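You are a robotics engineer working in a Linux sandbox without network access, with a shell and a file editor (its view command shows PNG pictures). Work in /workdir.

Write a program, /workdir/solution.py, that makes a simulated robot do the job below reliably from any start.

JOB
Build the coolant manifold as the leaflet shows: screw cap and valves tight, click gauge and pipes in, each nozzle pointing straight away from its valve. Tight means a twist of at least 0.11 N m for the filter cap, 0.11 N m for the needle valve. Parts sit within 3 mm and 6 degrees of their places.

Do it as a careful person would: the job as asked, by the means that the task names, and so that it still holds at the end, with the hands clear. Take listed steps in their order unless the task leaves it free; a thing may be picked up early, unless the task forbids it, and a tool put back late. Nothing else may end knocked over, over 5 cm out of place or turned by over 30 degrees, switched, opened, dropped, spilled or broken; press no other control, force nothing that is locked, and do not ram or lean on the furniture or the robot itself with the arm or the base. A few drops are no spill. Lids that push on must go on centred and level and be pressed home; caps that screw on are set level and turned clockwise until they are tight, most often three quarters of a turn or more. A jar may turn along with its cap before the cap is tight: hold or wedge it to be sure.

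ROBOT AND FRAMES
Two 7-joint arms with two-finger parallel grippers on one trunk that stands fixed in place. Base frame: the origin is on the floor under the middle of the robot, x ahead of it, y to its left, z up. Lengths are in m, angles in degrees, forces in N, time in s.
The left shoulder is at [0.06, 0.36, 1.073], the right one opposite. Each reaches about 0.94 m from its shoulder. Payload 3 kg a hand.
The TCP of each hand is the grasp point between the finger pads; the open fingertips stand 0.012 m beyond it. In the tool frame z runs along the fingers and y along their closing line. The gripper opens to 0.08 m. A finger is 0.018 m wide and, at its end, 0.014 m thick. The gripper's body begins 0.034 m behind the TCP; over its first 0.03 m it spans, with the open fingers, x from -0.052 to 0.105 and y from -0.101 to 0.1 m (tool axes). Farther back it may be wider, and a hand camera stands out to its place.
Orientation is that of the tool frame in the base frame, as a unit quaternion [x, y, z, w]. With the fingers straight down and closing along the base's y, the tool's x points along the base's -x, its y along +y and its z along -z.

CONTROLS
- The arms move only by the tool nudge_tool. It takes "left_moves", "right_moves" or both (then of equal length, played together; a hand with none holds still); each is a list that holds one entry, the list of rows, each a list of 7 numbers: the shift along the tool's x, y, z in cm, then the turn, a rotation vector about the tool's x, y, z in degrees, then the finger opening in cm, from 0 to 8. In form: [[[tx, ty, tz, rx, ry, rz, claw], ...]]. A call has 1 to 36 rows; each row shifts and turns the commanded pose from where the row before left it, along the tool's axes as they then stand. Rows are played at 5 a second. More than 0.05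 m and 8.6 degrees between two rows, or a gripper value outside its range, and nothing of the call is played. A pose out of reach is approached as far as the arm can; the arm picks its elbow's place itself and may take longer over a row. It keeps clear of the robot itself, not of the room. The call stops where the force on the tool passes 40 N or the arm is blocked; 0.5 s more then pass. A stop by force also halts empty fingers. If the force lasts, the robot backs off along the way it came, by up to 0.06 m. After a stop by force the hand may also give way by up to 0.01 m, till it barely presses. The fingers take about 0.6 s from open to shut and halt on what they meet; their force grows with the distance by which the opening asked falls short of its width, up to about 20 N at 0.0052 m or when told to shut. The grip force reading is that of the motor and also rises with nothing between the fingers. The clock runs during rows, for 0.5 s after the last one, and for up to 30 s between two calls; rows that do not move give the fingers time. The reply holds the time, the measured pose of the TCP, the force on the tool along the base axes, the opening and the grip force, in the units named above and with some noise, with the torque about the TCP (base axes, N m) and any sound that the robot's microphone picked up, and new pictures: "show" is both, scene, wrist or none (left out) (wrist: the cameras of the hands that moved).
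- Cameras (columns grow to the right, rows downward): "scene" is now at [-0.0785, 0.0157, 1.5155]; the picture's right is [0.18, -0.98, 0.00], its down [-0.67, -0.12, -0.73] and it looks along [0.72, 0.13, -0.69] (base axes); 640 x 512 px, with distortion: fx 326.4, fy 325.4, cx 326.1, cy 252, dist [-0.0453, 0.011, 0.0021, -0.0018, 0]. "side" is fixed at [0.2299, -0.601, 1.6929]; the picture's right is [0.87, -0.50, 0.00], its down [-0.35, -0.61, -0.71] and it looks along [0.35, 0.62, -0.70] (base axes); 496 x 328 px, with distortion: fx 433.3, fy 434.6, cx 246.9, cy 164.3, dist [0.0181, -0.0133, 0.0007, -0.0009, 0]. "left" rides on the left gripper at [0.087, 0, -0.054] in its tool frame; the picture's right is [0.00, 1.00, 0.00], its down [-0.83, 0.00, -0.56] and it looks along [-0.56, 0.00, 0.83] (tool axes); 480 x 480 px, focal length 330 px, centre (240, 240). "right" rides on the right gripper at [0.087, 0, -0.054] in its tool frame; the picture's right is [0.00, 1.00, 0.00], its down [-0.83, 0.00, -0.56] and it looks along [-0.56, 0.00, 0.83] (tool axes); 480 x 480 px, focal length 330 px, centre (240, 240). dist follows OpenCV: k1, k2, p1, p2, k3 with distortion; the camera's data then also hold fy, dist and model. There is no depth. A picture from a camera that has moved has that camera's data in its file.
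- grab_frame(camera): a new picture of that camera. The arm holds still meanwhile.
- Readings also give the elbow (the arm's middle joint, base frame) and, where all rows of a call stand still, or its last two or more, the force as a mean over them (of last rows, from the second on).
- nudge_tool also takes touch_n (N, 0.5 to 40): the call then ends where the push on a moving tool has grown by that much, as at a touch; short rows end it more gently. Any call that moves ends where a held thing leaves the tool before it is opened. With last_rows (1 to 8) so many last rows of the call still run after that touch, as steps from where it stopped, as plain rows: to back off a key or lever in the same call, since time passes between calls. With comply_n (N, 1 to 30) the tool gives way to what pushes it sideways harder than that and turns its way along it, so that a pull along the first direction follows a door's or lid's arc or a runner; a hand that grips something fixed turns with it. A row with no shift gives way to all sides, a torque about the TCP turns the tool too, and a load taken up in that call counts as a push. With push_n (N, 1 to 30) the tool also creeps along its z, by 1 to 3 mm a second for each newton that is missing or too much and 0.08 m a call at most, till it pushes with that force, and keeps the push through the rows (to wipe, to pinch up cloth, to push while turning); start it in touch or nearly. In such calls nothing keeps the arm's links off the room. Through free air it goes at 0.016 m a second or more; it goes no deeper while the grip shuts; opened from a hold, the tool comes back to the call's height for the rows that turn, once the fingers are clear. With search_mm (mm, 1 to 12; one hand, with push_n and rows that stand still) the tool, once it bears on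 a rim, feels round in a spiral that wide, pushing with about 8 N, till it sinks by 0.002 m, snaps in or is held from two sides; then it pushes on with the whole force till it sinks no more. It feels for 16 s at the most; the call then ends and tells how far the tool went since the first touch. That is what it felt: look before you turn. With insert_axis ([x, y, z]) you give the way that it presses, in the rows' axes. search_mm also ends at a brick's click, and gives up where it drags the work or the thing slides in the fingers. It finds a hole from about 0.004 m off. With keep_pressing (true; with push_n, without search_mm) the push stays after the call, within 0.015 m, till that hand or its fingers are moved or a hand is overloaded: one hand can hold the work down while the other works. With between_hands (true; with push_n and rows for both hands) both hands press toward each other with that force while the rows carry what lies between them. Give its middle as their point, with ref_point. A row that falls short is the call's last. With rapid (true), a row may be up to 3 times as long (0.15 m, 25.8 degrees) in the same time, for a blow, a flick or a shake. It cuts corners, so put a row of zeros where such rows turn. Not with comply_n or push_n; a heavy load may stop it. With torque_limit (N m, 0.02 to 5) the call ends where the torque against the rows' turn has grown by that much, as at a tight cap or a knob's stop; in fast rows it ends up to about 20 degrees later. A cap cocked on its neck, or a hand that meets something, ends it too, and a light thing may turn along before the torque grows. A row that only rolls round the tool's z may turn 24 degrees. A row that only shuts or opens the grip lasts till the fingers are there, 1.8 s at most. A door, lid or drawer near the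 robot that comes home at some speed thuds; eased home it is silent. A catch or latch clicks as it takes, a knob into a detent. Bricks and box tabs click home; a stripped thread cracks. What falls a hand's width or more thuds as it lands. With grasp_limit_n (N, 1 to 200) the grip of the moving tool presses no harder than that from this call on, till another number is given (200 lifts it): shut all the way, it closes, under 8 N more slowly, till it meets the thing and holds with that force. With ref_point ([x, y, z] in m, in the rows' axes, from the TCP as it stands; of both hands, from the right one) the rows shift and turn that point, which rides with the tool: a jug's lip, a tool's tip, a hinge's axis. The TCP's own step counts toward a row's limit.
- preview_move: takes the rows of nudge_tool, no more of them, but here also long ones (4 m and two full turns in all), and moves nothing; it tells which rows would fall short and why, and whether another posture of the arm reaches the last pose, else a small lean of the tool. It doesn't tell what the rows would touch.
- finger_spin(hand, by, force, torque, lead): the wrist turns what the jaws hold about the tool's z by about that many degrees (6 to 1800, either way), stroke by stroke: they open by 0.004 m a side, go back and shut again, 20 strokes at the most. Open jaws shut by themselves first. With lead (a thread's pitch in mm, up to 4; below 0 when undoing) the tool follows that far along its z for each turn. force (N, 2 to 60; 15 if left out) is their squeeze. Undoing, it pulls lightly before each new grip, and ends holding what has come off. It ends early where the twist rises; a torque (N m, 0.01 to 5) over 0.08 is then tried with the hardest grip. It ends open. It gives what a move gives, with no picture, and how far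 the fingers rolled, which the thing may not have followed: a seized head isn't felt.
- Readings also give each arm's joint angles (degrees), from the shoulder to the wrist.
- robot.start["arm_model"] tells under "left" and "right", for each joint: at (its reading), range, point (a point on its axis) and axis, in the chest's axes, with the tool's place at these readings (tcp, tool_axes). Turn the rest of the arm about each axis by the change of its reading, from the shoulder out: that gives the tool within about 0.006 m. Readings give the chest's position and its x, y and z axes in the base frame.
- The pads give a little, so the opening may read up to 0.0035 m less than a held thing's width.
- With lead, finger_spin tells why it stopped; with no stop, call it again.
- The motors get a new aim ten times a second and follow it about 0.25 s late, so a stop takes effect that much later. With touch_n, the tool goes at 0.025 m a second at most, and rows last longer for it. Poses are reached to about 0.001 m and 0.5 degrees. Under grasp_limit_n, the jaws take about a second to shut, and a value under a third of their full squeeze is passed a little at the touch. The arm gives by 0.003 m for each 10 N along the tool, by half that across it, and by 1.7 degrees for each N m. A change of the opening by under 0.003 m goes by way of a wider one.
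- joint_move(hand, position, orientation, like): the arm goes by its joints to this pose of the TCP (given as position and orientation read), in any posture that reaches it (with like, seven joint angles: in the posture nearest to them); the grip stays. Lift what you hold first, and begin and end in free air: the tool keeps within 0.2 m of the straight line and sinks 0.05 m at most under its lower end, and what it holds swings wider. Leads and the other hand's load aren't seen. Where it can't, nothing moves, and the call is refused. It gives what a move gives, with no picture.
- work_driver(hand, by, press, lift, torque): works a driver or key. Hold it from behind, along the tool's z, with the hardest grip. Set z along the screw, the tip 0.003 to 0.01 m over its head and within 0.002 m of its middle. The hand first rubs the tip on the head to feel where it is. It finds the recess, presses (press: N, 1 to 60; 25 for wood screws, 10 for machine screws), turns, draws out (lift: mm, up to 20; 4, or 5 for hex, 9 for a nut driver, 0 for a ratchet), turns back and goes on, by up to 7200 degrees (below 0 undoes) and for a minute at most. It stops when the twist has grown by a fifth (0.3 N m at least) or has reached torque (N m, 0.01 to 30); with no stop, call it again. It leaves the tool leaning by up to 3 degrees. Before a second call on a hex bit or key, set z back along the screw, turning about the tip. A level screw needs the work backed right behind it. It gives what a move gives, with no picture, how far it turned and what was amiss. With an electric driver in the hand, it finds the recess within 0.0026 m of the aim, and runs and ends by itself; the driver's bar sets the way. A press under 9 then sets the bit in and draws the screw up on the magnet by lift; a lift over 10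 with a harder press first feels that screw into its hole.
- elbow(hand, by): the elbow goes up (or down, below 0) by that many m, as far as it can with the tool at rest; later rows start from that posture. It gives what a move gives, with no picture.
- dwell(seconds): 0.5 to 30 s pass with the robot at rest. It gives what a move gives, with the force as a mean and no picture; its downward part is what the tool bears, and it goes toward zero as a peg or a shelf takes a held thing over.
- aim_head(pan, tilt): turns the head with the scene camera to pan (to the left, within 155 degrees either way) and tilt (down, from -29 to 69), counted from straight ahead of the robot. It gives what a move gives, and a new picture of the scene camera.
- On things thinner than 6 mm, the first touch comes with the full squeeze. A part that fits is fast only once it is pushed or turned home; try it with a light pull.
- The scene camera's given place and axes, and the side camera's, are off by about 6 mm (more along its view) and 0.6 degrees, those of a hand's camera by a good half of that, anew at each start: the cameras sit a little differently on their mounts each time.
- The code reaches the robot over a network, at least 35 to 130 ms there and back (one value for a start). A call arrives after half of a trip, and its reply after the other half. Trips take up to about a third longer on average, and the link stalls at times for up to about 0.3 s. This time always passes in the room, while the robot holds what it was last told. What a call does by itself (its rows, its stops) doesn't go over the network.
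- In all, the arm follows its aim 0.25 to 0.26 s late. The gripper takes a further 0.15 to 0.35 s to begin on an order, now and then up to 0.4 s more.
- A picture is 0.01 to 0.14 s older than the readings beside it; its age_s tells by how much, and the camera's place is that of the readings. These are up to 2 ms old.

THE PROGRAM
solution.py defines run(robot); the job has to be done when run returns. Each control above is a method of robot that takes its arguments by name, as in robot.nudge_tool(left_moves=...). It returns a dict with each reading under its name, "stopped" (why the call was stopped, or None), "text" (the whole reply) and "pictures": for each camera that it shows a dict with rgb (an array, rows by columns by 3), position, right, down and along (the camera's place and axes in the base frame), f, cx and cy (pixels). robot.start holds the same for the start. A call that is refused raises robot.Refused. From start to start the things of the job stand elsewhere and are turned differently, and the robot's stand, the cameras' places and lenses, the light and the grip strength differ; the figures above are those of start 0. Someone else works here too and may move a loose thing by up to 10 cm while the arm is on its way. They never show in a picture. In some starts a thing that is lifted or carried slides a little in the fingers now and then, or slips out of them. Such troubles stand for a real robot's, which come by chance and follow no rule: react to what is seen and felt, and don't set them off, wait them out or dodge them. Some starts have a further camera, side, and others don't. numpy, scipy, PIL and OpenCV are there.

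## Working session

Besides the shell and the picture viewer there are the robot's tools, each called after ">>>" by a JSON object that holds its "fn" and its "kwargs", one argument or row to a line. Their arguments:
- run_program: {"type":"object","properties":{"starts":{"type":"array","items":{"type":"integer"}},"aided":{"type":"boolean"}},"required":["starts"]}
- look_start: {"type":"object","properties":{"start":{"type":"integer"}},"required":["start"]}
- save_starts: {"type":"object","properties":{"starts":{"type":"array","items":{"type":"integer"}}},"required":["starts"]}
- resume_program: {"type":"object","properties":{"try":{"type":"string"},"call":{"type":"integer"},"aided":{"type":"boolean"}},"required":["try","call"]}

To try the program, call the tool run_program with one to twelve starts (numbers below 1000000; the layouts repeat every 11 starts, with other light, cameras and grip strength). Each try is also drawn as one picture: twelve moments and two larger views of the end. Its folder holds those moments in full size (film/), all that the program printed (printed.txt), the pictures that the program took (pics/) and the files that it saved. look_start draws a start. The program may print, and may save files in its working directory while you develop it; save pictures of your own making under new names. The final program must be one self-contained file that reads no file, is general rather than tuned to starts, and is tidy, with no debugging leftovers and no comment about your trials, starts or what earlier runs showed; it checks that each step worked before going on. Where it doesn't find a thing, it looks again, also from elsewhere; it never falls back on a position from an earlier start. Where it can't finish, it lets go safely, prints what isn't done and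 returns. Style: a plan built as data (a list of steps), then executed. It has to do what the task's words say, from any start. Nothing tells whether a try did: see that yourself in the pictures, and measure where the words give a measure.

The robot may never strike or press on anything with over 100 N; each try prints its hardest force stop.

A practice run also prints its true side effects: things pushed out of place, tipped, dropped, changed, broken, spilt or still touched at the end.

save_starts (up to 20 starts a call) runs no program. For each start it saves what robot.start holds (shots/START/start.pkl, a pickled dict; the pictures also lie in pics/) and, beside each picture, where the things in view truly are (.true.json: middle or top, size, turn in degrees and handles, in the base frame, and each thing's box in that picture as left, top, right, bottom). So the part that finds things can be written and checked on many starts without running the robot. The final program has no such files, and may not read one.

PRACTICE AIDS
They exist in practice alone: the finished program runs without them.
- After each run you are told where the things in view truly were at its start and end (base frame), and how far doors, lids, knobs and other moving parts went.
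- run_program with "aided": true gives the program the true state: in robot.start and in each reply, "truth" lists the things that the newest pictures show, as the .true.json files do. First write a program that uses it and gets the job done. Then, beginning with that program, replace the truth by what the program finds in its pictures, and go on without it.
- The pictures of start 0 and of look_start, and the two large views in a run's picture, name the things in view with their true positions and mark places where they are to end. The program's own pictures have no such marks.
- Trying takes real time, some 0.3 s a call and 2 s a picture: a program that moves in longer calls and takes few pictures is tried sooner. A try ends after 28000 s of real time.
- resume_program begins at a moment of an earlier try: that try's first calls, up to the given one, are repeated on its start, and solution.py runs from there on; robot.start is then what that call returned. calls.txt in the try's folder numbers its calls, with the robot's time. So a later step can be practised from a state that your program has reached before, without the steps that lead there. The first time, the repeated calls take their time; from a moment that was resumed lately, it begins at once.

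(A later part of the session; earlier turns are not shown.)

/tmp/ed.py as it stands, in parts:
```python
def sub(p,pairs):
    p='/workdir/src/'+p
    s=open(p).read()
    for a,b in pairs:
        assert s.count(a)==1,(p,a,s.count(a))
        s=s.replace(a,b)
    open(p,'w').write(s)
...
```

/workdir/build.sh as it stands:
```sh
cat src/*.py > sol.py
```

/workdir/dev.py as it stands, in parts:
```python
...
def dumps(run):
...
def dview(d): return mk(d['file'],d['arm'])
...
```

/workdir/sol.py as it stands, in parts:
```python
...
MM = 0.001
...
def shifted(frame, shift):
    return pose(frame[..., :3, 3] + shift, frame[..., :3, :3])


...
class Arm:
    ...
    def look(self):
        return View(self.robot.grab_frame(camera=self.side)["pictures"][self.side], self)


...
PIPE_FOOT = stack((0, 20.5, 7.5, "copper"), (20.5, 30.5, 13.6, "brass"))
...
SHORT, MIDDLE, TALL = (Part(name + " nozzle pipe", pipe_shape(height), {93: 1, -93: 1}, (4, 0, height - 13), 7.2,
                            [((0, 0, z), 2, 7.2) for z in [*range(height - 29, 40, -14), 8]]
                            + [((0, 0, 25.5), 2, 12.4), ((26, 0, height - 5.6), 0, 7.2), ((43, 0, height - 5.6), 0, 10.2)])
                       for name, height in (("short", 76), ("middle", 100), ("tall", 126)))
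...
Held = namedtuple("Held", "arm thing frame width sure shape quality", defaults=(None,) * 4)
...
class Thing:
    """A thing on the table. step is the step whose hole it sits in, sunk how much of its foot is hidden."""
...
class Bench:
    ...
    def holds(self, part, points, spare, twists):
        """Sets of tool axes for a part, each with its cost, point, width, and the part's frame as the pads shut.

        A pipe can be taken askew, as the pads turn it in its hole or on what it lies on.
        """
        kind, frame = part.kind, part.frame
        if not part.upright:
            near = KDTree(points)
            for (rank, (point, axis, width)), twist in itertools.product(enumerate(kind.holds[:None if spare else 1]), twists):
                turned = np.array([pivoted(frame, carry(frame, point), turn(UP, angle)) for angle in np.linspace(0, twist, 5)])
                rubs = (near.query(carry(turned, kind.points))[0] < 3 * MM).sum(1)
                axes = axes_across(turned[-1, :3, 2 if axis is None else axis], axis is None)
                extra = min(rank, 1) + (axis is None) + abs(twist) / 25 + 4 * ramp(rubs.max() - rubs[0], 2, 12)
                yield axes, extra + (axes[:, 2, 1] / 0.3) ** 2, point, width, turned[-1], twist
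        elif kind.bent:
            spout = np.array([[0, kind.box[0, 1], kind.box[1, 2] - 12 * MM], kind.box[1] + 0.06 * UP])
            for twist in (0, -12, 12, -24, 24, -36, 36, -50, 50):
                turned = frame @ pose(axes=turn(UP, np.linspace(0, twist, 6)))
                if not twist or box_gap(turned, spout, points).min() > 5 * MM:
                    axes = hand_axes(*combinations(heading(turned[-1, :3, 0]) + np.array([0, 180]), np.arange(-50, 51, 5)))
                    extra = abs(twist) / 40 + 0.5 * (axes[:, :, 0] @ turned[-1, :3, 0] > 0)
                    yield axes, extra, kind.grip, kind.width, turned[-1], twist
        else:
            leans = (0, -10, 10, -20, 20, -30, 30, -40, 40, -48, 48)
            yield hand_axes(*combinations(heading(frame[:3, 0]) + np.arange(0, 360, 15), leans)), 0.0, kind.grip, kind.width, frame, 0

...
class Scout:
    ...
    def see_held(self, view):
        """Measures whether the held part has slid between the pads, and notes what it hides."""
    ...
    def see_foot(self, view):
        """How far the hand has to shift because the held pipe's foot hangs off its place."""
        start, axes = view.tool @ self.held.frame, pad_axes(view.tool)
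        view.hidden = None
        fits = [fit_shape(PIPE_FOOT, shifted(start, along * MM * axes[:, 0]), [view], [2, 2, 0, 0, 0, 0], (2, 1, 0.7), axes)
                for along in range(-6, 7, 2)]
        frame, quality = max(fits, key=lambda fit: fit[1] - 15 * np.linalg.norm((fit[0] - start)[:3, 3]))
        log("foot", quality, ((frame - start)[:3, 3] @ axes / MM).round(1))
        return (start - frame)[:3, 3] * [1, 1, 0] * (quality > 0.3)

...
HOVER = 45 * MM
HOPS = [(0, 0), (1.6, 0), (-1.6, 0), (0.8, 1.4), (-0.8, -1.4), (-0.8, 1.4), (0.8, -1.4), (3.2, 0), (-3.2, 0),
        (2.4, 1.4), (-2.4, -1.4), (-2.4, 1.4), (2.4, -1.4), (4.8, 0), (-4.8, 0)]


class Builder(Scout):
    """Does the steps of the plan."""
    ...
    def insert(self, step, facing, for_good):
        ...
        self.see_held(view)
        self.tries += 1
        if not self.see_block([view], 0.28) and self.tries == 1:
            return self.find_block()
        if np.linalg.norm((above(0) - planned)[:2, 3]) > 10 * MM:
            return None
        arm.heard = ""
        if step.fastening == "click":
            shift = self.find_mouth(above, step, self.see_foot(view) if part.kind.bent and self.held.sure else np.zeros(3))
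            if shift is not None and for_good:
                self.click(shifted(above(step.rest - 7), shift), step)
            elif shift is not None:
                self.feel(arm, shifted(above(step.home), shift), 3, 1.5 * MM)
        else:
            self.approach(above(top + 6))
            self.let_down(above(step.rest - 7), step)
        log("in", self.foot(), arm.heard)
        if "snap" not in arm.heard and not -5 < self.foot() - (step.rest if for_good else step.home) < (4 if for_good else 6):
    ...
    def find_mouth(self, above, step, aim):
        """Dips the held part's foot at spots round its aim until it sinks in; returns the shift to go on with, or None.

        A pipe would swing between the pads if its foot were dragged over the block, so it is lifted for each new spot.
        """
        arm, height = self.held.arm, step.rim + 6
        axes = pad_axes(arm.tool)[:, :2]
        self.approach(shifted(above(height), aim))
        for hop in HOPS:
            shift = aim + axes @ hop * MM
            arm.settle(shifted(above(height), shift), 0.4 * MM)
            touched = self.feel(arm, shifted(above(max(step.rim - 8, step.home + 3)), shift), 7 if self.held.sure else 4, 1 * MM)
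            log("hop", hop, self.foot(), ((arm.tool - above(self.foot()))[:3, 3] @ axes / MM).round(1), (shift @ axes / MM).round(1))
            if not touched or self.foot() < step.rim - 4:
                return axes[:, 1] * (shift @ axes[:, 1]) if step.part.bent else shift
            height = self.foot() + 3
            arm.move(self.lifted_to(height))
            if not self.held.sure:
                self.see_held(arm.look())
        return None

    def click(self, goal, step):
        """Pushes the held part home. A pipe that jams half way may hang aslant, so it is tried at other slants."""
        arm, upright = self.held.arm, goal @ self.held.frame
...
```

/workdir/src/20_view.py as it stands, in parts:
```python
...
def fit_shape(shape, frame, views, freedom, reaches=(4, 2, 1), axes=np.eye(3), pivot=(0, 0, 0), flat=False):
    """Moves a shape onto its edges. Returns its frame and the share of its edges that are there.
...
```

```bash
cd /workdir; cat > /tmp/e1.py <<'E'
exec(open('/workdir/ed.py').read())
sub('50_build.py',[('''HOPS = [(0, 0), (1.6, 0), (-1.6, 0), (0.8, 1.4), (-0.8, -1.4), (-0.8, 1.4), (0.8, -1.4), (3.2, 0), (-3.2, 0),
        (2.4, 1.4), (-2.4, -1.4), (-2.4, 1.4), (2.4, -1.4), (4.8, 0), (-4.8, 0)]
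''','''HOPS = [(0, 0), (0.7, 0), (-0.7, 0), (2, 0), (-2, 0), (0.6, 1.2), (-0.6, -1.2), (3.4, 0), (-3.4, 0), (-1, 1.2), (1, -1.2),
        (5, 0), (-5, 0), (2.6, 1.3), (-2.6, -1.3), (-2.6, 1.3), (2.6, -1.3)]
'''),
('''            shift = self.find_mouth(above, step, self.see_foot(view) if part.kind.bent and self.held.sure else np.zeros(3))
''','''            shift = self.find_mouth(above, step, self.see_foot(view))
'''),
('''        A pipe would swing between the pads if its foot were dragged over the block, so it is lifted for each new spot.
''','''        A pipe would swing between the pads if its foot were dragged over the block, so it is lifted for each new spot.
        Even so a miss shifts it a little, so it is measured anew.
'''),
('''            if not self.held.sure:
                self.see_held(arm.look())
        return None
''','''            if not self.held.sure:
                self.see_held(arm.look())
            elif step.part.bent:
                aim = self.see_foot(arm.look())
        return None
''')])
sub('40_scout.py',[('''        """How far the hand has to shift because the held pipe's foot hangs off its place."""
''','''        """How far the hand has to shift because the foot of a pipe that was taken standing hangs off its place."""
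        if not (self.held.thing.kind.bent and self.held.sure):
            return np.zeros(3)
'''),
('''        fits = [fit_shape(PIPE_FOOT, shifted(start, along * MM * axes[:, 0]), [view], [2, 2, 0, 0, 0, 0], (2, 1, 0.7), axes)
                for along in range(-6, 7, 2)]
''','''        starts = [shifted(start, axes @ (along, across, 0) * MM) for along in range(-8, 9, 2) for across in (-1, 1)]
        fits = [fit_shape(PIPE_FOOT, frame, [view], [2, 2, 0, 0, 0, 0], (2, 1, 0.7), axes) for frame in starts]
''')])
sub('30_bench.py',[('''extra = abs(twist) / 40 + 0.5 * (axes''','''extra = abs(twist) / 40 + (1.5 if kind is SHORT else 0.5) * (axes''')])
E
python /tmp/e1.py; sh build.sh; cat > t7.py <<'E'
from dev import *
import sol
sol.log=lambda *a: print(*[np.round(x,2) if not isinstance(x,str) else x for x in a],end=' | ')
for s in (95,33,82):
  for d in dumps(f'runs/024_start{s}'):
    if d['tag']!='near': continue
    v=dview(d); B=Builder.__new__(Builder); B.held=Held(None,Thing(MIDDLE),d['frame'],0,True); t=time.time(); B.see_foot(v)
  print(time.time()-t)
E
OMP_NUM_THREADS=1 python t7.py; cat src/20_view.py
```

```text
foot 0.56 [-0.8  0.9  0. ] | foot 0.58 [-0.3  0.8 -0. ] | foot 0.54 [-0.2  0.3  0. ] | foot 0.55 [ 0.3  0.7 -0. ] | foot 0.56 [ 0.3  0.7 -0. ] | foot 0.53 [ 0.4  0.2 -0. ] | foot 0.59 [ 0.4  0.8 -0. ] | foot 0.56 [ 0.6  0.6 -0. ] | foot 0.57 [ 0.5 -0.1  0. ] | foot 0.59 [0.5 0.6 0. ] | foot 0.55 [ 0.5  1.1 -0. ] | foot 0.54 [ 0.4  1.  -0. ] | foot 0.55 [0.4 1.6 0. ] | foot 0.55 [ 0.2  1.7 -0. ] | 0.1397712230682373
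foot 0.59 [-0.3 -0.  -0. ] | foot 0.53 [ 0.7  0.1 -0. ] | foot 0.58 [ 0.2 -0.2 -0. ] | foot 0.58 [0.1 0.4 0. ] | foot 0.57 [-0.1  0.5 -0. ] | foot 0.57 [-0.4  0.7  0. ] | foot 0.6 [-0.2 -0.5  0. ] | foot 0.59 [-0.4  0.  -0. ] | foot 0.62 [-0.6  0.3 -0. ] | foot 0.58 [0.3 0.3 0. ] | foot 0.55 [ 0.9 -1.  -0. ] | foot 0.54 [ 0.9 -0.5 -0. ] | foot 0.5 [ 0.8 -1.7  0. ] | foot 0.55 [ 0.9 -1.6 -0. ] | 0.09855222702026367
foot 0.55 [-0.2  0.1 -0. ] | foot 0.53 [0.3 0.3 0. ] | foot 0.53 [ 0.8  0.3 -0. ] | foot 0.5 [ 1.   0.1 -0. ] | foot 0.55 [0.1 0.6 0. ] | foot 0.52 [0.4 0.1 0. ] | foot 0.54 [ 0.5  0.6 -0. ] | foot 0.51 [0.8 0.6 0. ] | foot 0.54 [-0.4  0.2 -0. ] | foot 0.51 [ 0.  0. -0.] | foot 0.51 [-0.  -0.7 -0. ] | foot 0.55 [ 0.1 -0.5 -0. ] | foot 0.54 [ 0.1 -0.9 -0. ] | foot 0.5 [ 0.4 -0.5 -0. ] | 0.14191269874572754
# ---------------------------------------------------------------- pictures

class View:
    """One picture with its camera. A hand camera's place follows the arm's calibration."""

    def __init__(self, picture, arm=None):
        u, _, v = np.linalg.svd(np.array([picture["right"], picture["down"], picture["along"]], float).T)
        self.given = pose(picture["position"], u @ v)
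        self.focal = np.array([picture["f"], picture.get("fy", picture["f"])], float)
        self.middle = np.array([picture["cx"], picture["cy"]], float)
        self.distortion = picture.get("dist")
        self.arm = arm
        self.hidden = None
        if arm:
            self.tool, self.gap = pose(arm.tool[:3, 3], (self.given @ inverse(CAMERA_MOUNT))[:3, :3]), arm.width
        logs = np.log(cv2.GaussianBlur(np.asarray(picture["rgb"]).astype(np.float32), (0, 0), 0.6) + 12)
        red, blue = (tint - np.median(tint) for tint in (logs[..., 0] - logs[..., 1], logs[..., 2] - logs[..., 1]))
        hue, chroma = np.degrees(np.arctan2(blue, red)), np.hypot(red, blue)
        self.grey = logs.mean(2)
        self.tone = np.dstack([self.grey, red, blue])
        self.maps = [ramp(chroma, 0.1, 0.55) * ramp(half - abs(wrap(hue - mid)), -4, 4) for mid, half in HUES.values()]
        self.maps.append(ramp(self.grey - np.percentile(self.grey, 35), 0.1, 0.9) * ramp(chroma, 0.3, 0.15))
        self.tints = np.dstack(self.maps[:WHITE])

    @property
    def camera(self):
        return self.tool @ self.arm.mount if self.arm else self.given

    def project(self, points, camera=None):
        camera = self.camera if camera is None else camera
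        seen = (np.asarray(points) - camera[:3, 3]) @ camera[:3, :3]
        flat = seen[..., :2] / np.maximum(seen[..., 2:], 1e-3)
        if self.distortion is not None:
            k1, k2, p1, p2, _ = self.distortion
            x, y = np.clip(flat[..., 0], -2, 2), np.clip(flat[..., 1], -2, 2)
            r2 = x * x + y * y
            gain = 1 + k1 * r2 + k2 * r2 * r2
            flat = np.stack([x * gain + 2 * p1 * x * y + p2 * (r2 + 2 * x * x),
                             y * gain + p1 * (r2 + 2 * y * y) + 2 * p2 * x * y], -1)
        return flat * self.focal + self.middle

    def rays(self, pixels):
        flat = (pixels - self.middle) / self.focal
        return unit(np.concatenate([flat, np.ones_like(flat[..., :1])], -1)) @ self.camera[:3, :3].T

    def hide(self, shape):
        """Disregards the part of the picture that a shape covers."""
        rows, columns = np.mgrid[:self.grey.shape[0]:2, :self.grey.shape[1]:2]
        self.hidden = np.float32([shape.cast(self.camera[:3, 3], rays) >= 0 for rays in self.rays(np.dstack([columns, rows]))])

    def sees(self, points):
        """Whether points lie in the picture, and not behind a finger or in what is to be disregarded."""
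        pixels = self.project(points)
        seen = np.all((pixels > 3) & (pixels < np.array(self.grey.shape[::-1]) - 4), -1)
        if self.arm:
            eye = self.arm.mount[:3, 3]
            way = (points - self.tool[:3, 3]) @ self.tool[:3, :3] - eye
            for face in (10 * MM, -10 * MM):
                share = (face - eye[0]) / np.minimum(way[..., 0], -1e-6)
                aside, deep = abs(eye[1] + share * way[..., 1]) - self.gap / 2, eye[2] + share * way[..., 2]
                finger = (aside > (1.5 if self.gap < 0.06 else -3) * MM) & (aside < np.maximum(17 * MM, 6 * MM - deep))
                seen &= ~((share < 1) & finger & (deep < 15 * MM))
        return seen if self.hidden is None else seen & (sample(self.hidden, pixels / 2) < 0.3)


def sample(image, pixels):
    """The image's values at any array of pixel positions, interpolated."""
    flat = np.clip(pixels.reshape(-1, 2), -9, 9999)
    grid = np.zeros((len(flat) // 512 + 1, 512, 2), np.float32)
    grid.reshape(-1, 2)[:len(flat)] = flat
    values = cv2.remap(image, grid, None, cv2.INTER_LINEAR, borderMode=cv2.BORDER_REPLICATE)
    return values.reshape((-1,) + image.shape[2:])[:len(flat)].reshape(pixels.shape[:-1] + image.shape[2:])


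def blend(views, colour, points):
    """How well points show a colour, as a mean over the views that see them, the nearer ones first."""
    total, weight = 0.0, 1e-9
    for view in views:
        share = view.sees(points) / np.sum((points - view.camera[:3, 3]) ** 2, -1)
        total, weight = total + share * sample(view.maps[colour], view.project(points)), weight + share
    return total / weight


# ---------------------------------------------------------------- fitting a shape to the edges in pictures

def match_edges(shape, frame, view, reach, flat=False):
    """The shape's edges in view, and where within reach the picture shows each of them and how clearly."""
    shape, eye = shape.placed(frame), view.camera[:3, 3]
    pixel = np.linalg.norm(frame[:3, 3] - eye) / view.focal[0]
    marks = np.c_[shape.marks[:, :3], np.cross(UP, shape.marks[:, 3:]), np.full(len(shape.marks), -1)]
    edges = marks if flat else np.vstack([shape.rims(3 * pixel), shape.flanks(eye, 3 * pixel), marks])
    edges = edges[view.sees(edges[:, :3])]
    points, owner = edges[:, :3], edges[:, 6].astype(int)
    pixels = view.project(points)
    normal = unit(view.project(points + 0.1 * MM * edges[:, 3:6]) - pixels)[:, ::-1] * [-1, 1]
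    front, back = (shape.cast(eye, view.rays(pixels + side * normal)) for side in (1.2, -1.2))
    colours = np.append(shape.colour, -1)
    keep = np.where(owner < 0, (front < 0) & (back < 0),
                    ((front == owner) | (back == owner)) & (colours[front] != colours[back]))
    points, owner, pixels, normal = points[keep], owner[keep], pixels[keep], normal[keep]
    tint = (colours[front[keep], None] == np.arange(WHITE)) * 1.0 - (colours[back[keep], None] == np.arange(WHITE))
    span = max(2.5, reach / pixel)
    offsets = np.arange(-math.ceil(span) - 1, math.ceil(span) + 1.1, 0.5)
    line = pixels[:, None] + offsets[:, None] * normal[:, None]
    light = np.exp(sample(view.grey, line))
    shade = 3 * ndimage.gaussian_filter1d(light / light.mean(1, keepdims=True), 1.0, order=1, mode="nearest")
    hue = 2 * ndimage.gaussian_filter1d(np.sum(sample(view.tints, line) * tint[:, None], 2), 1.0, order=1, mode="nearest")
    rise = np.where(tint.any(1)[:, None], hue, np.where(owner[:, None] < 0, shade, abs(shade)))
    crest = (rise[:, 1:-1] >= rise[:, :-2]) & (rise[:, 1:-1] > rise[:, 2:])
    merit = np.sqrt(np.maximum(rise[:, 1:-1], 0)) * crest * np.exp(-(offsets[1:-1] / span) ** 2)
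    rows, best = np.arange(len(rise)), merit.argmax(1) + 1
    before, top, after = (rise[rows, best + step] for step in (-1, 0, 1))
    offset = offsets[best] + 0.25 * np.clip((after - before) / np.maximum(2 * top - before - after, 1e-6), -1, 1)
    clear = ramp(top, 0.03, 0.13) * (merit.max(1) > 0)
    return carry(inverse(frame), points), pixels + offset[:, None] * normal, normal, clear


def fit_shape(shape, frame, views, freedom, reaches=(4, 2, 1), axes=np.eye(3), pivot=(0, 0, 0), flat=False):
    """Moves a shape onto its edges. Returns its frame and the share of its edges that are there.

    freedom says how far it is likely to be off, in mm along the axes and in degrees about them.
    With flat, only the marks count, and the rods merely hide them.
    """
    free = np.flatnonzero(freedom)
    scale = np.multiply(freedom, [MM] * 3 + [math.pi / 180] * 3)[free]
    start, centre = frame, carry(frame, pivot)

    def moved(guess):
        change = np.zeros(6)
        change[free] = guess * scale
        spin = Rotation.from_rotvec(axes @ change[3:]).as_matrix()
        return shifted(pivoted(start, centre, spin), axes @ change[:3])

    def misses(guess):
        frame = moved(guess)
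        return np.concatenate([np.sum((view.project(carry(frame, points)) - pixels) * normal, 1)
                               for view, (points, pixels, normal, _) in zip(views, matches)])

    guess = np.zeros(len(free))
    for reach in reaches:
        matches = [match_edges(shape, moved(guess), view, reach * MM, flat) for view in views]
        clear = np.concatenate([[]] + [match[3] for match in matches])
        if clear.sum() < 8:
            return start, 0.0
        miss = misses(guess)
        jacobian = np.stack([misses(guess + 1e-3 * step) - miss for step in np.eye(len(free))], 1) / 1e-3
        step = np.zeros(len(free))
        for slack in np.array([2.0, 1.2, 0.7, 0.5, 0.4, 0.4]) * max(1.5, reach):
            weight = clear / (1 + ((miss + jacobian @ step) / slack) ** 2) ** 2 * min(4.0, 200 / clear.sum())
            step = -np.linalg.solve(jacobian.T * weight @ jacobian + np.eye(len(free)), jacobian.T * weight @ miss + guess)
        guess = guess + step
    slack = np.concatenate([np.full(len(match[3]), max(1.2, 0.7 * MM * view.focal[0] / np.linalg.norm(view.camera[:3, 3] - centre)))
                            for view, match in zip(views, matches)])
    return moved(guess), float(np.sum(clear * np.exp(-(misses(guess) / slack) ** 2)) / (len(clear) + 4))


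def fit_slide(shape, start, view, expected):
    """Likewise for a held part that may have slid down between the pads, or, if that shows less than expected, tipped."""
    axes, centre = pad_axes(view.tool), view.tool[:3, 3]

    def best(slides, tips, freedom, reaches):
        starts = [shifted(pivoted(start, centre, turn(axes[:, 1], tip)), -slide * MM * UP) for slide in slides for tip in tips]
        fits = [fit_shape(shape, frame, [view], freedom, reaches, axes, carry(inverse(frame), centre)) for frame in starts]
        return max(fits, key=lambda fit: fit[1] - 6 * np.linalg.norm((fit[0] - start)[:3, 3]))

    frame, quality = best(range(-3, 25, 3), [0], [0.1, 0.1, 2, 0, 0, 0], (2, 1, 0.7))
    if quality < expected:
        tipped = best(range(0, 25, 6), range(-30, 31, 10), [4, 0.3, 4, 0, 6, 0], (6, 4, 2, 1, 0.7))
        frame, quality = tipped if tipped[1] > quality + 0.1 else (frame, quality)
    return frame, quality


def fit_hold(shape, frame, view):
    """Likewise for a pipe that was picked up lying, which may also have rolled and swung between the pads."""
    inner = np.linspace(shape.ends[:, 0], shape.ends[:, 1], 30, axis=1)
    rod_index, spot = np.unravel_index(np.linalg.norm(carry(frame, inner) - view.tool[:3, 3], axis=-1).argmin(), inner.shape[:2])
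    pivot, closing = inner[rod_index, spot], view.tool[:3, 1]
    across = unit(np.cross(closing, frame[:3, :3] @ shape.axis[rod_index]))
    axes, centre, fits = np.column_stack([across, closing, np.cross(across, closing)]), carry(frame, pivot), []
    for slide, spin in itertools.product((0, -4, 4, -8, 8), turn(closing, np.array([0, -8, 8]))):
        start = shifted(pivoted(frame, centre, spin), slide * MM * axes[:, 2])
        fits.append(fit_shape(shape, start, [view], [1.5, 0.3, 3, 0.3, 5, 5], (3, 2, 1, 0.7), axes, pivot))
    return max(fits, key=lambda fit: fit[1] - 6 * np.linalg.norm((fit[0] - frame)[:3, 3]))


# ---------------------------------------------------------------- finding things

class Patch:
    """A level grid of places to search, given by its middle frame and its half sizes."""

    def __init__(self, frame, halves, cell=2.5 * MM):
        self.frame, self.cell = frame, cell
        xs, ys = (np.arange(-half, half, cell) for half in halves)
        self.places = carry(frame, np.stack(np.meshgrid(xs, ys, [0.0], indexing="ij"), -1)[:, :, 0])

    def at(self, height):
        return self.places * [1, 1, 0] + height * UP

    def contrast(self, image, halves, band, yaw=None):
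        """The image just inside an outline, less the image just outside; the outline is round without a yaw."""
        count = int((np.hypot(*halves) + band) / self.cell) + 1
        spots = np.stack(np.mgrid[-count:count + 1, -count:count + 1], -1) * self.cell
        if yaw is None:
            out = np.linalg.norm(spots, axis=-1) - halves[0]
        else:
            out = np.max(abs(spots @ (self.frame[:3, :3].T @ turn(UP, yaw))[:2, :2]) - halves, -1)
        inside, outside = (ramp(band / 2 - abs(out + side * band / 2), -self.cell / 2, self.cell / 2) for side in (1, -1))
        return cv2.filter2D(np.float32(image), -1, inside / inside.sum() - outside / outside.sum(),
                            borderType=cv2.BORDER_CONSTANT)

    def peaks(self, score, apart, count, least):
        top = (score == ndimage.maximum_filter(score, int(apart / self.cell) * 2 + 1)) & (score > least)
        return [tuple(spot) for spot in np.argwhere(top)[np.argsort(-score[top])[:count]]]

    def rectangles(self, image, size, band, yaws, count):
        """The frames of the brightest rectangles of a size."""
        best, best_yaw = np.full(image.shape, -np.inf), np.zeros(image.shape)
        for yaw in yaws:
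            score = self.contrast(image, np.array(size[:2]) / 2, band, yaw)
            best_yaw[score > best] = yaw
            best = np.maximum(best, score)
        return [pose(self.at(TABLE_Z)[spot], turn(UP, best_yaw[spot])) for spot in self.peaks(best, 0.03, count, 0.12)]


def find_table(view):
    """The frame of the table top's middle, x pointing away, and points on the leaflet that stands on it."""
    patch = Patch(pose([0.6, 0, TABLE_Z]), (1.1, 1.4), 8 * MM)
    pixels, seen = view.project(patch.places), view.sees(patch.places)
    tone = sample(cv2.blur(view.tone, (3, 3)), pixels)
    ahead = seen & np.all(abs(pixels - view.middle) < (130, 35), -1)
    if not ahead.any():
        raise Setback("the table is hidden")
    tone -= np.median(tone[ahead], 0)
    alike = np.exp(-np.sum((tone / [0.25, 0.05, 0.05]) ** 2, -1)) * seen
    found = patch.rectangles(alike, TABLE_SIZE, 0.05, np.arange(-80, 80.1, 1.0), 1)
    if not found:
        raise Setback("the table is not in sight")
    local = carry(inverse(found[0]), patch.places)[..., :2]
    bright = np.all(abs(local) < np.array(TABLE_SIZE) / 2 - 0.02, -1) & (tone[..., 0] > 0.35) & seen
    sheets, count = ndimage.label(ndimage.binary_opening(ndimage.binary_fill_holes(bright),
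                                                         np.hypot(*np.mgrid[-7:8, -7:8]) < 7.3))
    at_back = np.bincount(sheets[(local[..., 0] > 0.1) & (abs(local[..., 1]) < 0.4)], minlength=count + 2)[1:]
    if not at_back.any():
        return found[0], np.zeros((0, 3))
    hull = cv2.convexHull(np.float32(patch.places[sheets == at_back.argmax() + 1][:, :2]))[:, 0]
    outline = np.vstack([np.linspace(a, b, 2 + int(np.linalg.norm(b - a) / 0.01)) for a, b in zip(hull, np.roll(hull, 1, 0))])
    return found[0], np.c_[outline, np.full(len(outline), TABLE_Z)]


def near_views(views, place, count=3):
    views = [view for view in views if view.sees(place)]
    return sorted(views, key=lambda view: np.linalg.norm(view.camera[:3, 3] - place))[:count]


def find_plates(plate, shape, views, patch):
    """Places where a plate may lie, each with the share of its edges that are there, the best first."""
    image = blend(views, WHITE, patch.at(TABLE_Z + plate.size[2]))
    found = []
    for frame in patch.rectangles(image, plate.size, 8 * MM, np.arange(0, 180, 3.0), 4):
        for flip in (0, 180) if plate is BLOCK else (0,):
            for view in near_views(views, carry(frame, UP * plate.size[2]), 2):
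                found.append(fit_shape(shape, frame @ pose(axes=turn(UP, flip)), [view], [20, 20, 0, 0, 0, 8], (8, 5, 3, 2, 1)))
    return sorted(found, key=lambda hit: -hit[1])


def colour_match(shape, frames, views):
    """For each frame, how well the rods lie on their colours. Steel may look dull or bright, so it counts least."""
    weights = np.minimum(shape.length, 12 * MM) * np.where(shape.colour > WHITE, 0.3, 1.0)
    return sum(blend(views, min(colour, WHITE), carry(frames, np.linspace(*ends, 7)[1:-1])).mean(1) * weight
               for ends, colour, weight in zip(shape.ends, shape.colour, weights))


def best_turned(shape, frames, views):
    return frames[np.argmax(colour_match(shape, frames, views))]


def likely_places(shape, key, views, patch, levels, is_free, count=6):
    """Free places at which the pictures show one of a shape's rods, each with its nearest views."""
    radius = shape.radius[key]
    scores = np.array([patch.contrast(blend(views, min(shape.colour[key], WHITE), patch.at(level)), [radius * 1.1, 0], radius)
                       for level in levels])
    places = [patch.at(levels[scores[:, x, y].argmax()])[x, y] for x, y in patch.peaks(scores.max(0), radius, 60, 0.08)]
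    places = ((place, near_views(views, place)) for place in places if is_free(place))
    return itertools.islice(((place, near) for place, near in places if near), count)


def find_parts(part, views, patch, is_free):
    """Likewise for a part that rests on the table."""
    found = []
    for rest, key in part.rests:
        middle = part.shape.ends[key].mean(0)
        centred = shifted(rest, -carry(rest, middle))
        lying = abs(rest[2, 2]) < 0.99
        for place, near in likely_places(part.shape, key, views, patch, [carry(rest, middle)[2]], is_free):
            frames = [shifted(centred, place)]
            if lying:
                yaw, along = combinations(np.arange(0, 360, 5.0), (0, -4, 4, 8))
                turned = pose(place, turn(UP, yaw)) @ centred @ pose(along[:, None] * MM * UP)
                match = colour_match(part.shape, turned, near)
                tops = np.flatnonzero(match == ndimage.maximum_filter1d(match, 56, mode="wrap"))
                frames = turned[tops[np.argsort(-match[tops])[:2]]]
            found += [fit_shape(part.shape, frame, near, [8, 8, 0, 0, 0, 15 * lying], (5, 3, 2, 1), pivot=middle) for frame in frames]
    return found


def find_propped(part, views, patch, is_free):
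    """Likewise for a part that lies any way round, as when it leans on something."""
    shape, key = part.shape, part.rests[0][1]
    middle, chance, found = shape.ends[key].mean(0), np.random.default_rng(0), []
    for place, near in likely_places(shape, key, views, patch, TABLE_Z + np.arange(8, 70, 5) * MM, is_free):
        frame = pose(place)
        for shift, spin, roll, tries in ((0, 9.0, 0, 4000), (2 * MM, 0.15, 2.0, 1000), (2 * MM, 0.1, 0.2, 600), (1 * MM, 0.05, 0, 600)):
            spins = Rotation.from_rotvec(chance.normal(0, spin, (tries, 3))).as_matrix() @ turn(UP, np.degrees(chance.normal(0, roll, tries)))
            frames = frame @ pose(chance.normal(0, shift, (tries, 3)), spins) @ pose(-middle)
            frame = best_turned(shape, frames[lowest(frames, shape.ends[..., None, :].repeat(2, -2)) > 0], near) @ pose(middle)
        found.append(fit_shape(shape, frame @ pose(-middle), near, [5, 5, 5, 10, 10, 10], (6, 4, 3, 2, 1, 1), pivot=middle))
    return found


def cap_evidence(frame, view):
    """How clearly a picture shows the cap's smooth, hollow end at the frame's foot (above 0) or at its top."""
    eye = carry(inverse(frame), view.camera[:3, 3]) - 16 * MM * UP
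    if abs(unit(eye)[2]) > 0.8:
        end = carry(frame, toward(np.arange(0, 360, 10.0))[:, None] * np.arange(2, 16.1, 2)[:, None] * MM + (eye[2] > 0) * CAP.box[1, 2] * UP)
        return -np.sign(eye[2]) * (sample(view.grey, view.project(end)).std() - 0.17) * view.sees(end).all() / 4
    heights = np.array([[3, 4, 5, 6], [26, 27, 28, 29]])[..., None, None] * MM
    bands = carry(frame, toward(heading(eye) + np.arange(-45, 46, 1.5)) * 19.5 * MM + heights * UP)
    grey = sample(view.grey, view.project(bands)).mean(1)
    ribs = (grey - ndimage.gaussian_filter1d(grey, 3, mode="nearest")).std(1)
    return (ribs[1] - ribs[0]) * view.sees(bands).all()


def strainer_shows(frame, views):
    """Whether the strainer's white top is there. Down in the neck it has too few edges for a fit."""
    top = toward(np.arange(0, 360, 15.0))[:, None] * np.array([[2], [5], [7.5]]) * MM + STRAINER.box[1, 2] * UP
    return np.percentile(blend(views, WHITE, carry(frame, top)), 25) > 0.45


def right_way_round(part, frame, views):
    """A part's frame, turned over if need be. The strainer's ends are alike, so the lower or else the farther is its foot."""
    over = frame @ pose(part.box[1, 2] * UP, turn(AHEAD, 180))
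    if part is CAP:
        return over if sum(cap_evidence(frame, view) for view in views) < -0.012 else frame
    return over if part is STRAINER and frame[:3, 2] @ (UP - 0.3 * unit(frame[:3, 3] * [1, 1, 0])) < -0.05 else frame


def fit_standing(kind, sunk, frame, views, yaws, freedom):
    """The frame and quality of a pipe that stands in a hole, turned any of these ways."""
    shape = kind.shape.above(sunk)
    return fit_shape(shape, best_turned(shape, frame @ pose(axes=turn(UP, yaws)), views), views, freedom, (5, 3, 2, 1, 1))


def find_pipes(kinds, holder, views):
    """The frame and quality of each kind of pipe, in whichever of the holder's holes it stands."""
    fits = {(kind, x): fit_standing(kind, 20 * MM, holder @ pose(np.array([x, 0, 6]) * MM), views,
                                    np.arange(0, 360, 4.0), [4, 4, 0.5, 0.5, 0.5, 8])
            for kind, x in itertools.product(kinds, (-55, 0, 55))}
    holes = max(itertools.permutations((-55, 0, 55), len(kinds)), key=lambda xs: sum(fits[pair][1] for pair in zip(kinds, xs)))
    return [fits[pair] for pair in zip(kinds, holes)]


def sight_block(shape, frame, view):
    """Points of the block and their pixels, free of the camera's calibration; None if it isn't clear."""
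    frame, _ = fit_shape(shape, frame, [view], [20, 20, 0, 0, 0, 8], (8, 5, 3, 2))
    frame, quality = fit_shape(shape, frame, [view], [8, 8, 8, 2, 2, 2], (2, 1, 1))
    points = np.array([(x, y, 30) for x, y in [*HOLES, (-90, 0)]]) * MM
    points = points[view.sees(carry(frame, points))]
    return (view, points, view.project(carry(frame, points))) if quality > 0.5 and len(points) > 4 else None


def fit_mount(groups):
    """The hand camera's true mount, from groups of sightings with the block at rest in each group."""
    def mount(guess):
        return CAMERA_MOUNT @ pose(guess[:3] * 3 * MM, Rotation.from_rotvec(np.radians(guess[3:6] * 0.4)).as_matrix())

    def misses(guess):
        out = [guess[:6]]
        for (frame, sightings), (x, y, yaw) in zip(groups, guess[6:].reshape(-1, 3)):
            frame = frame @ pose([x * MM, y * MM, 0], turn(UP, yaw))
            out += [(view.project(carry(frame, points), view.tool @ mount(guess)) - pixels).ravel() / 0.3
                    for view, points, pixels in sightings]
        return np.concatenate(out)

    result = least_squares(misses, np.zeros(6 + 3 * len(groups)), loss="soft_l1", f_scale=2)
    return mount(result.x), 0.3 * np.sqrt(np.mean(result.fun[6:] ** 2))


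def read_dial(frame, views, least=0.82):
    """The gauge's frame turned to its dial, which the scale's green and red arcs give away unless there is glare on them."""
    angles = np.arange(0, 360, 1.0)
    ring = toward(angles)[:, None] * np.linspace(10, 15, 6)[:, None] * MM + GAUGE.box[1, 2] * UP
    dials = [fit_shape(GAUGE.shape.above(34 * MM), frame, [view], [1, 1, 0, 0, 0, 0], (2, 1, 0.7))[0] for view in views]
    tint = sum(sample(view.tone, view.project(carry(dial, ring)))[..., 1].mean(1) for view, dial in zip(views, dials))
    spokes = angles - angles[:, None]
    arcs = ramp(20 - abs(wrap(spokes - DIAL_RED)), -3, 3) - ramp(45 - abs(wrap(spokes - DIAL_GREEN)), -3, 3)
    likeness = unit(arcs - arcs.mean()) @ unit(tint - tint.mean())
    return frame @ pose(axes=turn(UP, angles[likeness.argmax()] * (likeness.max() > least)))
```

```bash
cd /workdir; sh build.sh; cp sol.py solution.py; rm -rf /tmp/src_025; cp -r src /tmp/src_025; python -c "import solution"
```

```text
(no output)
```

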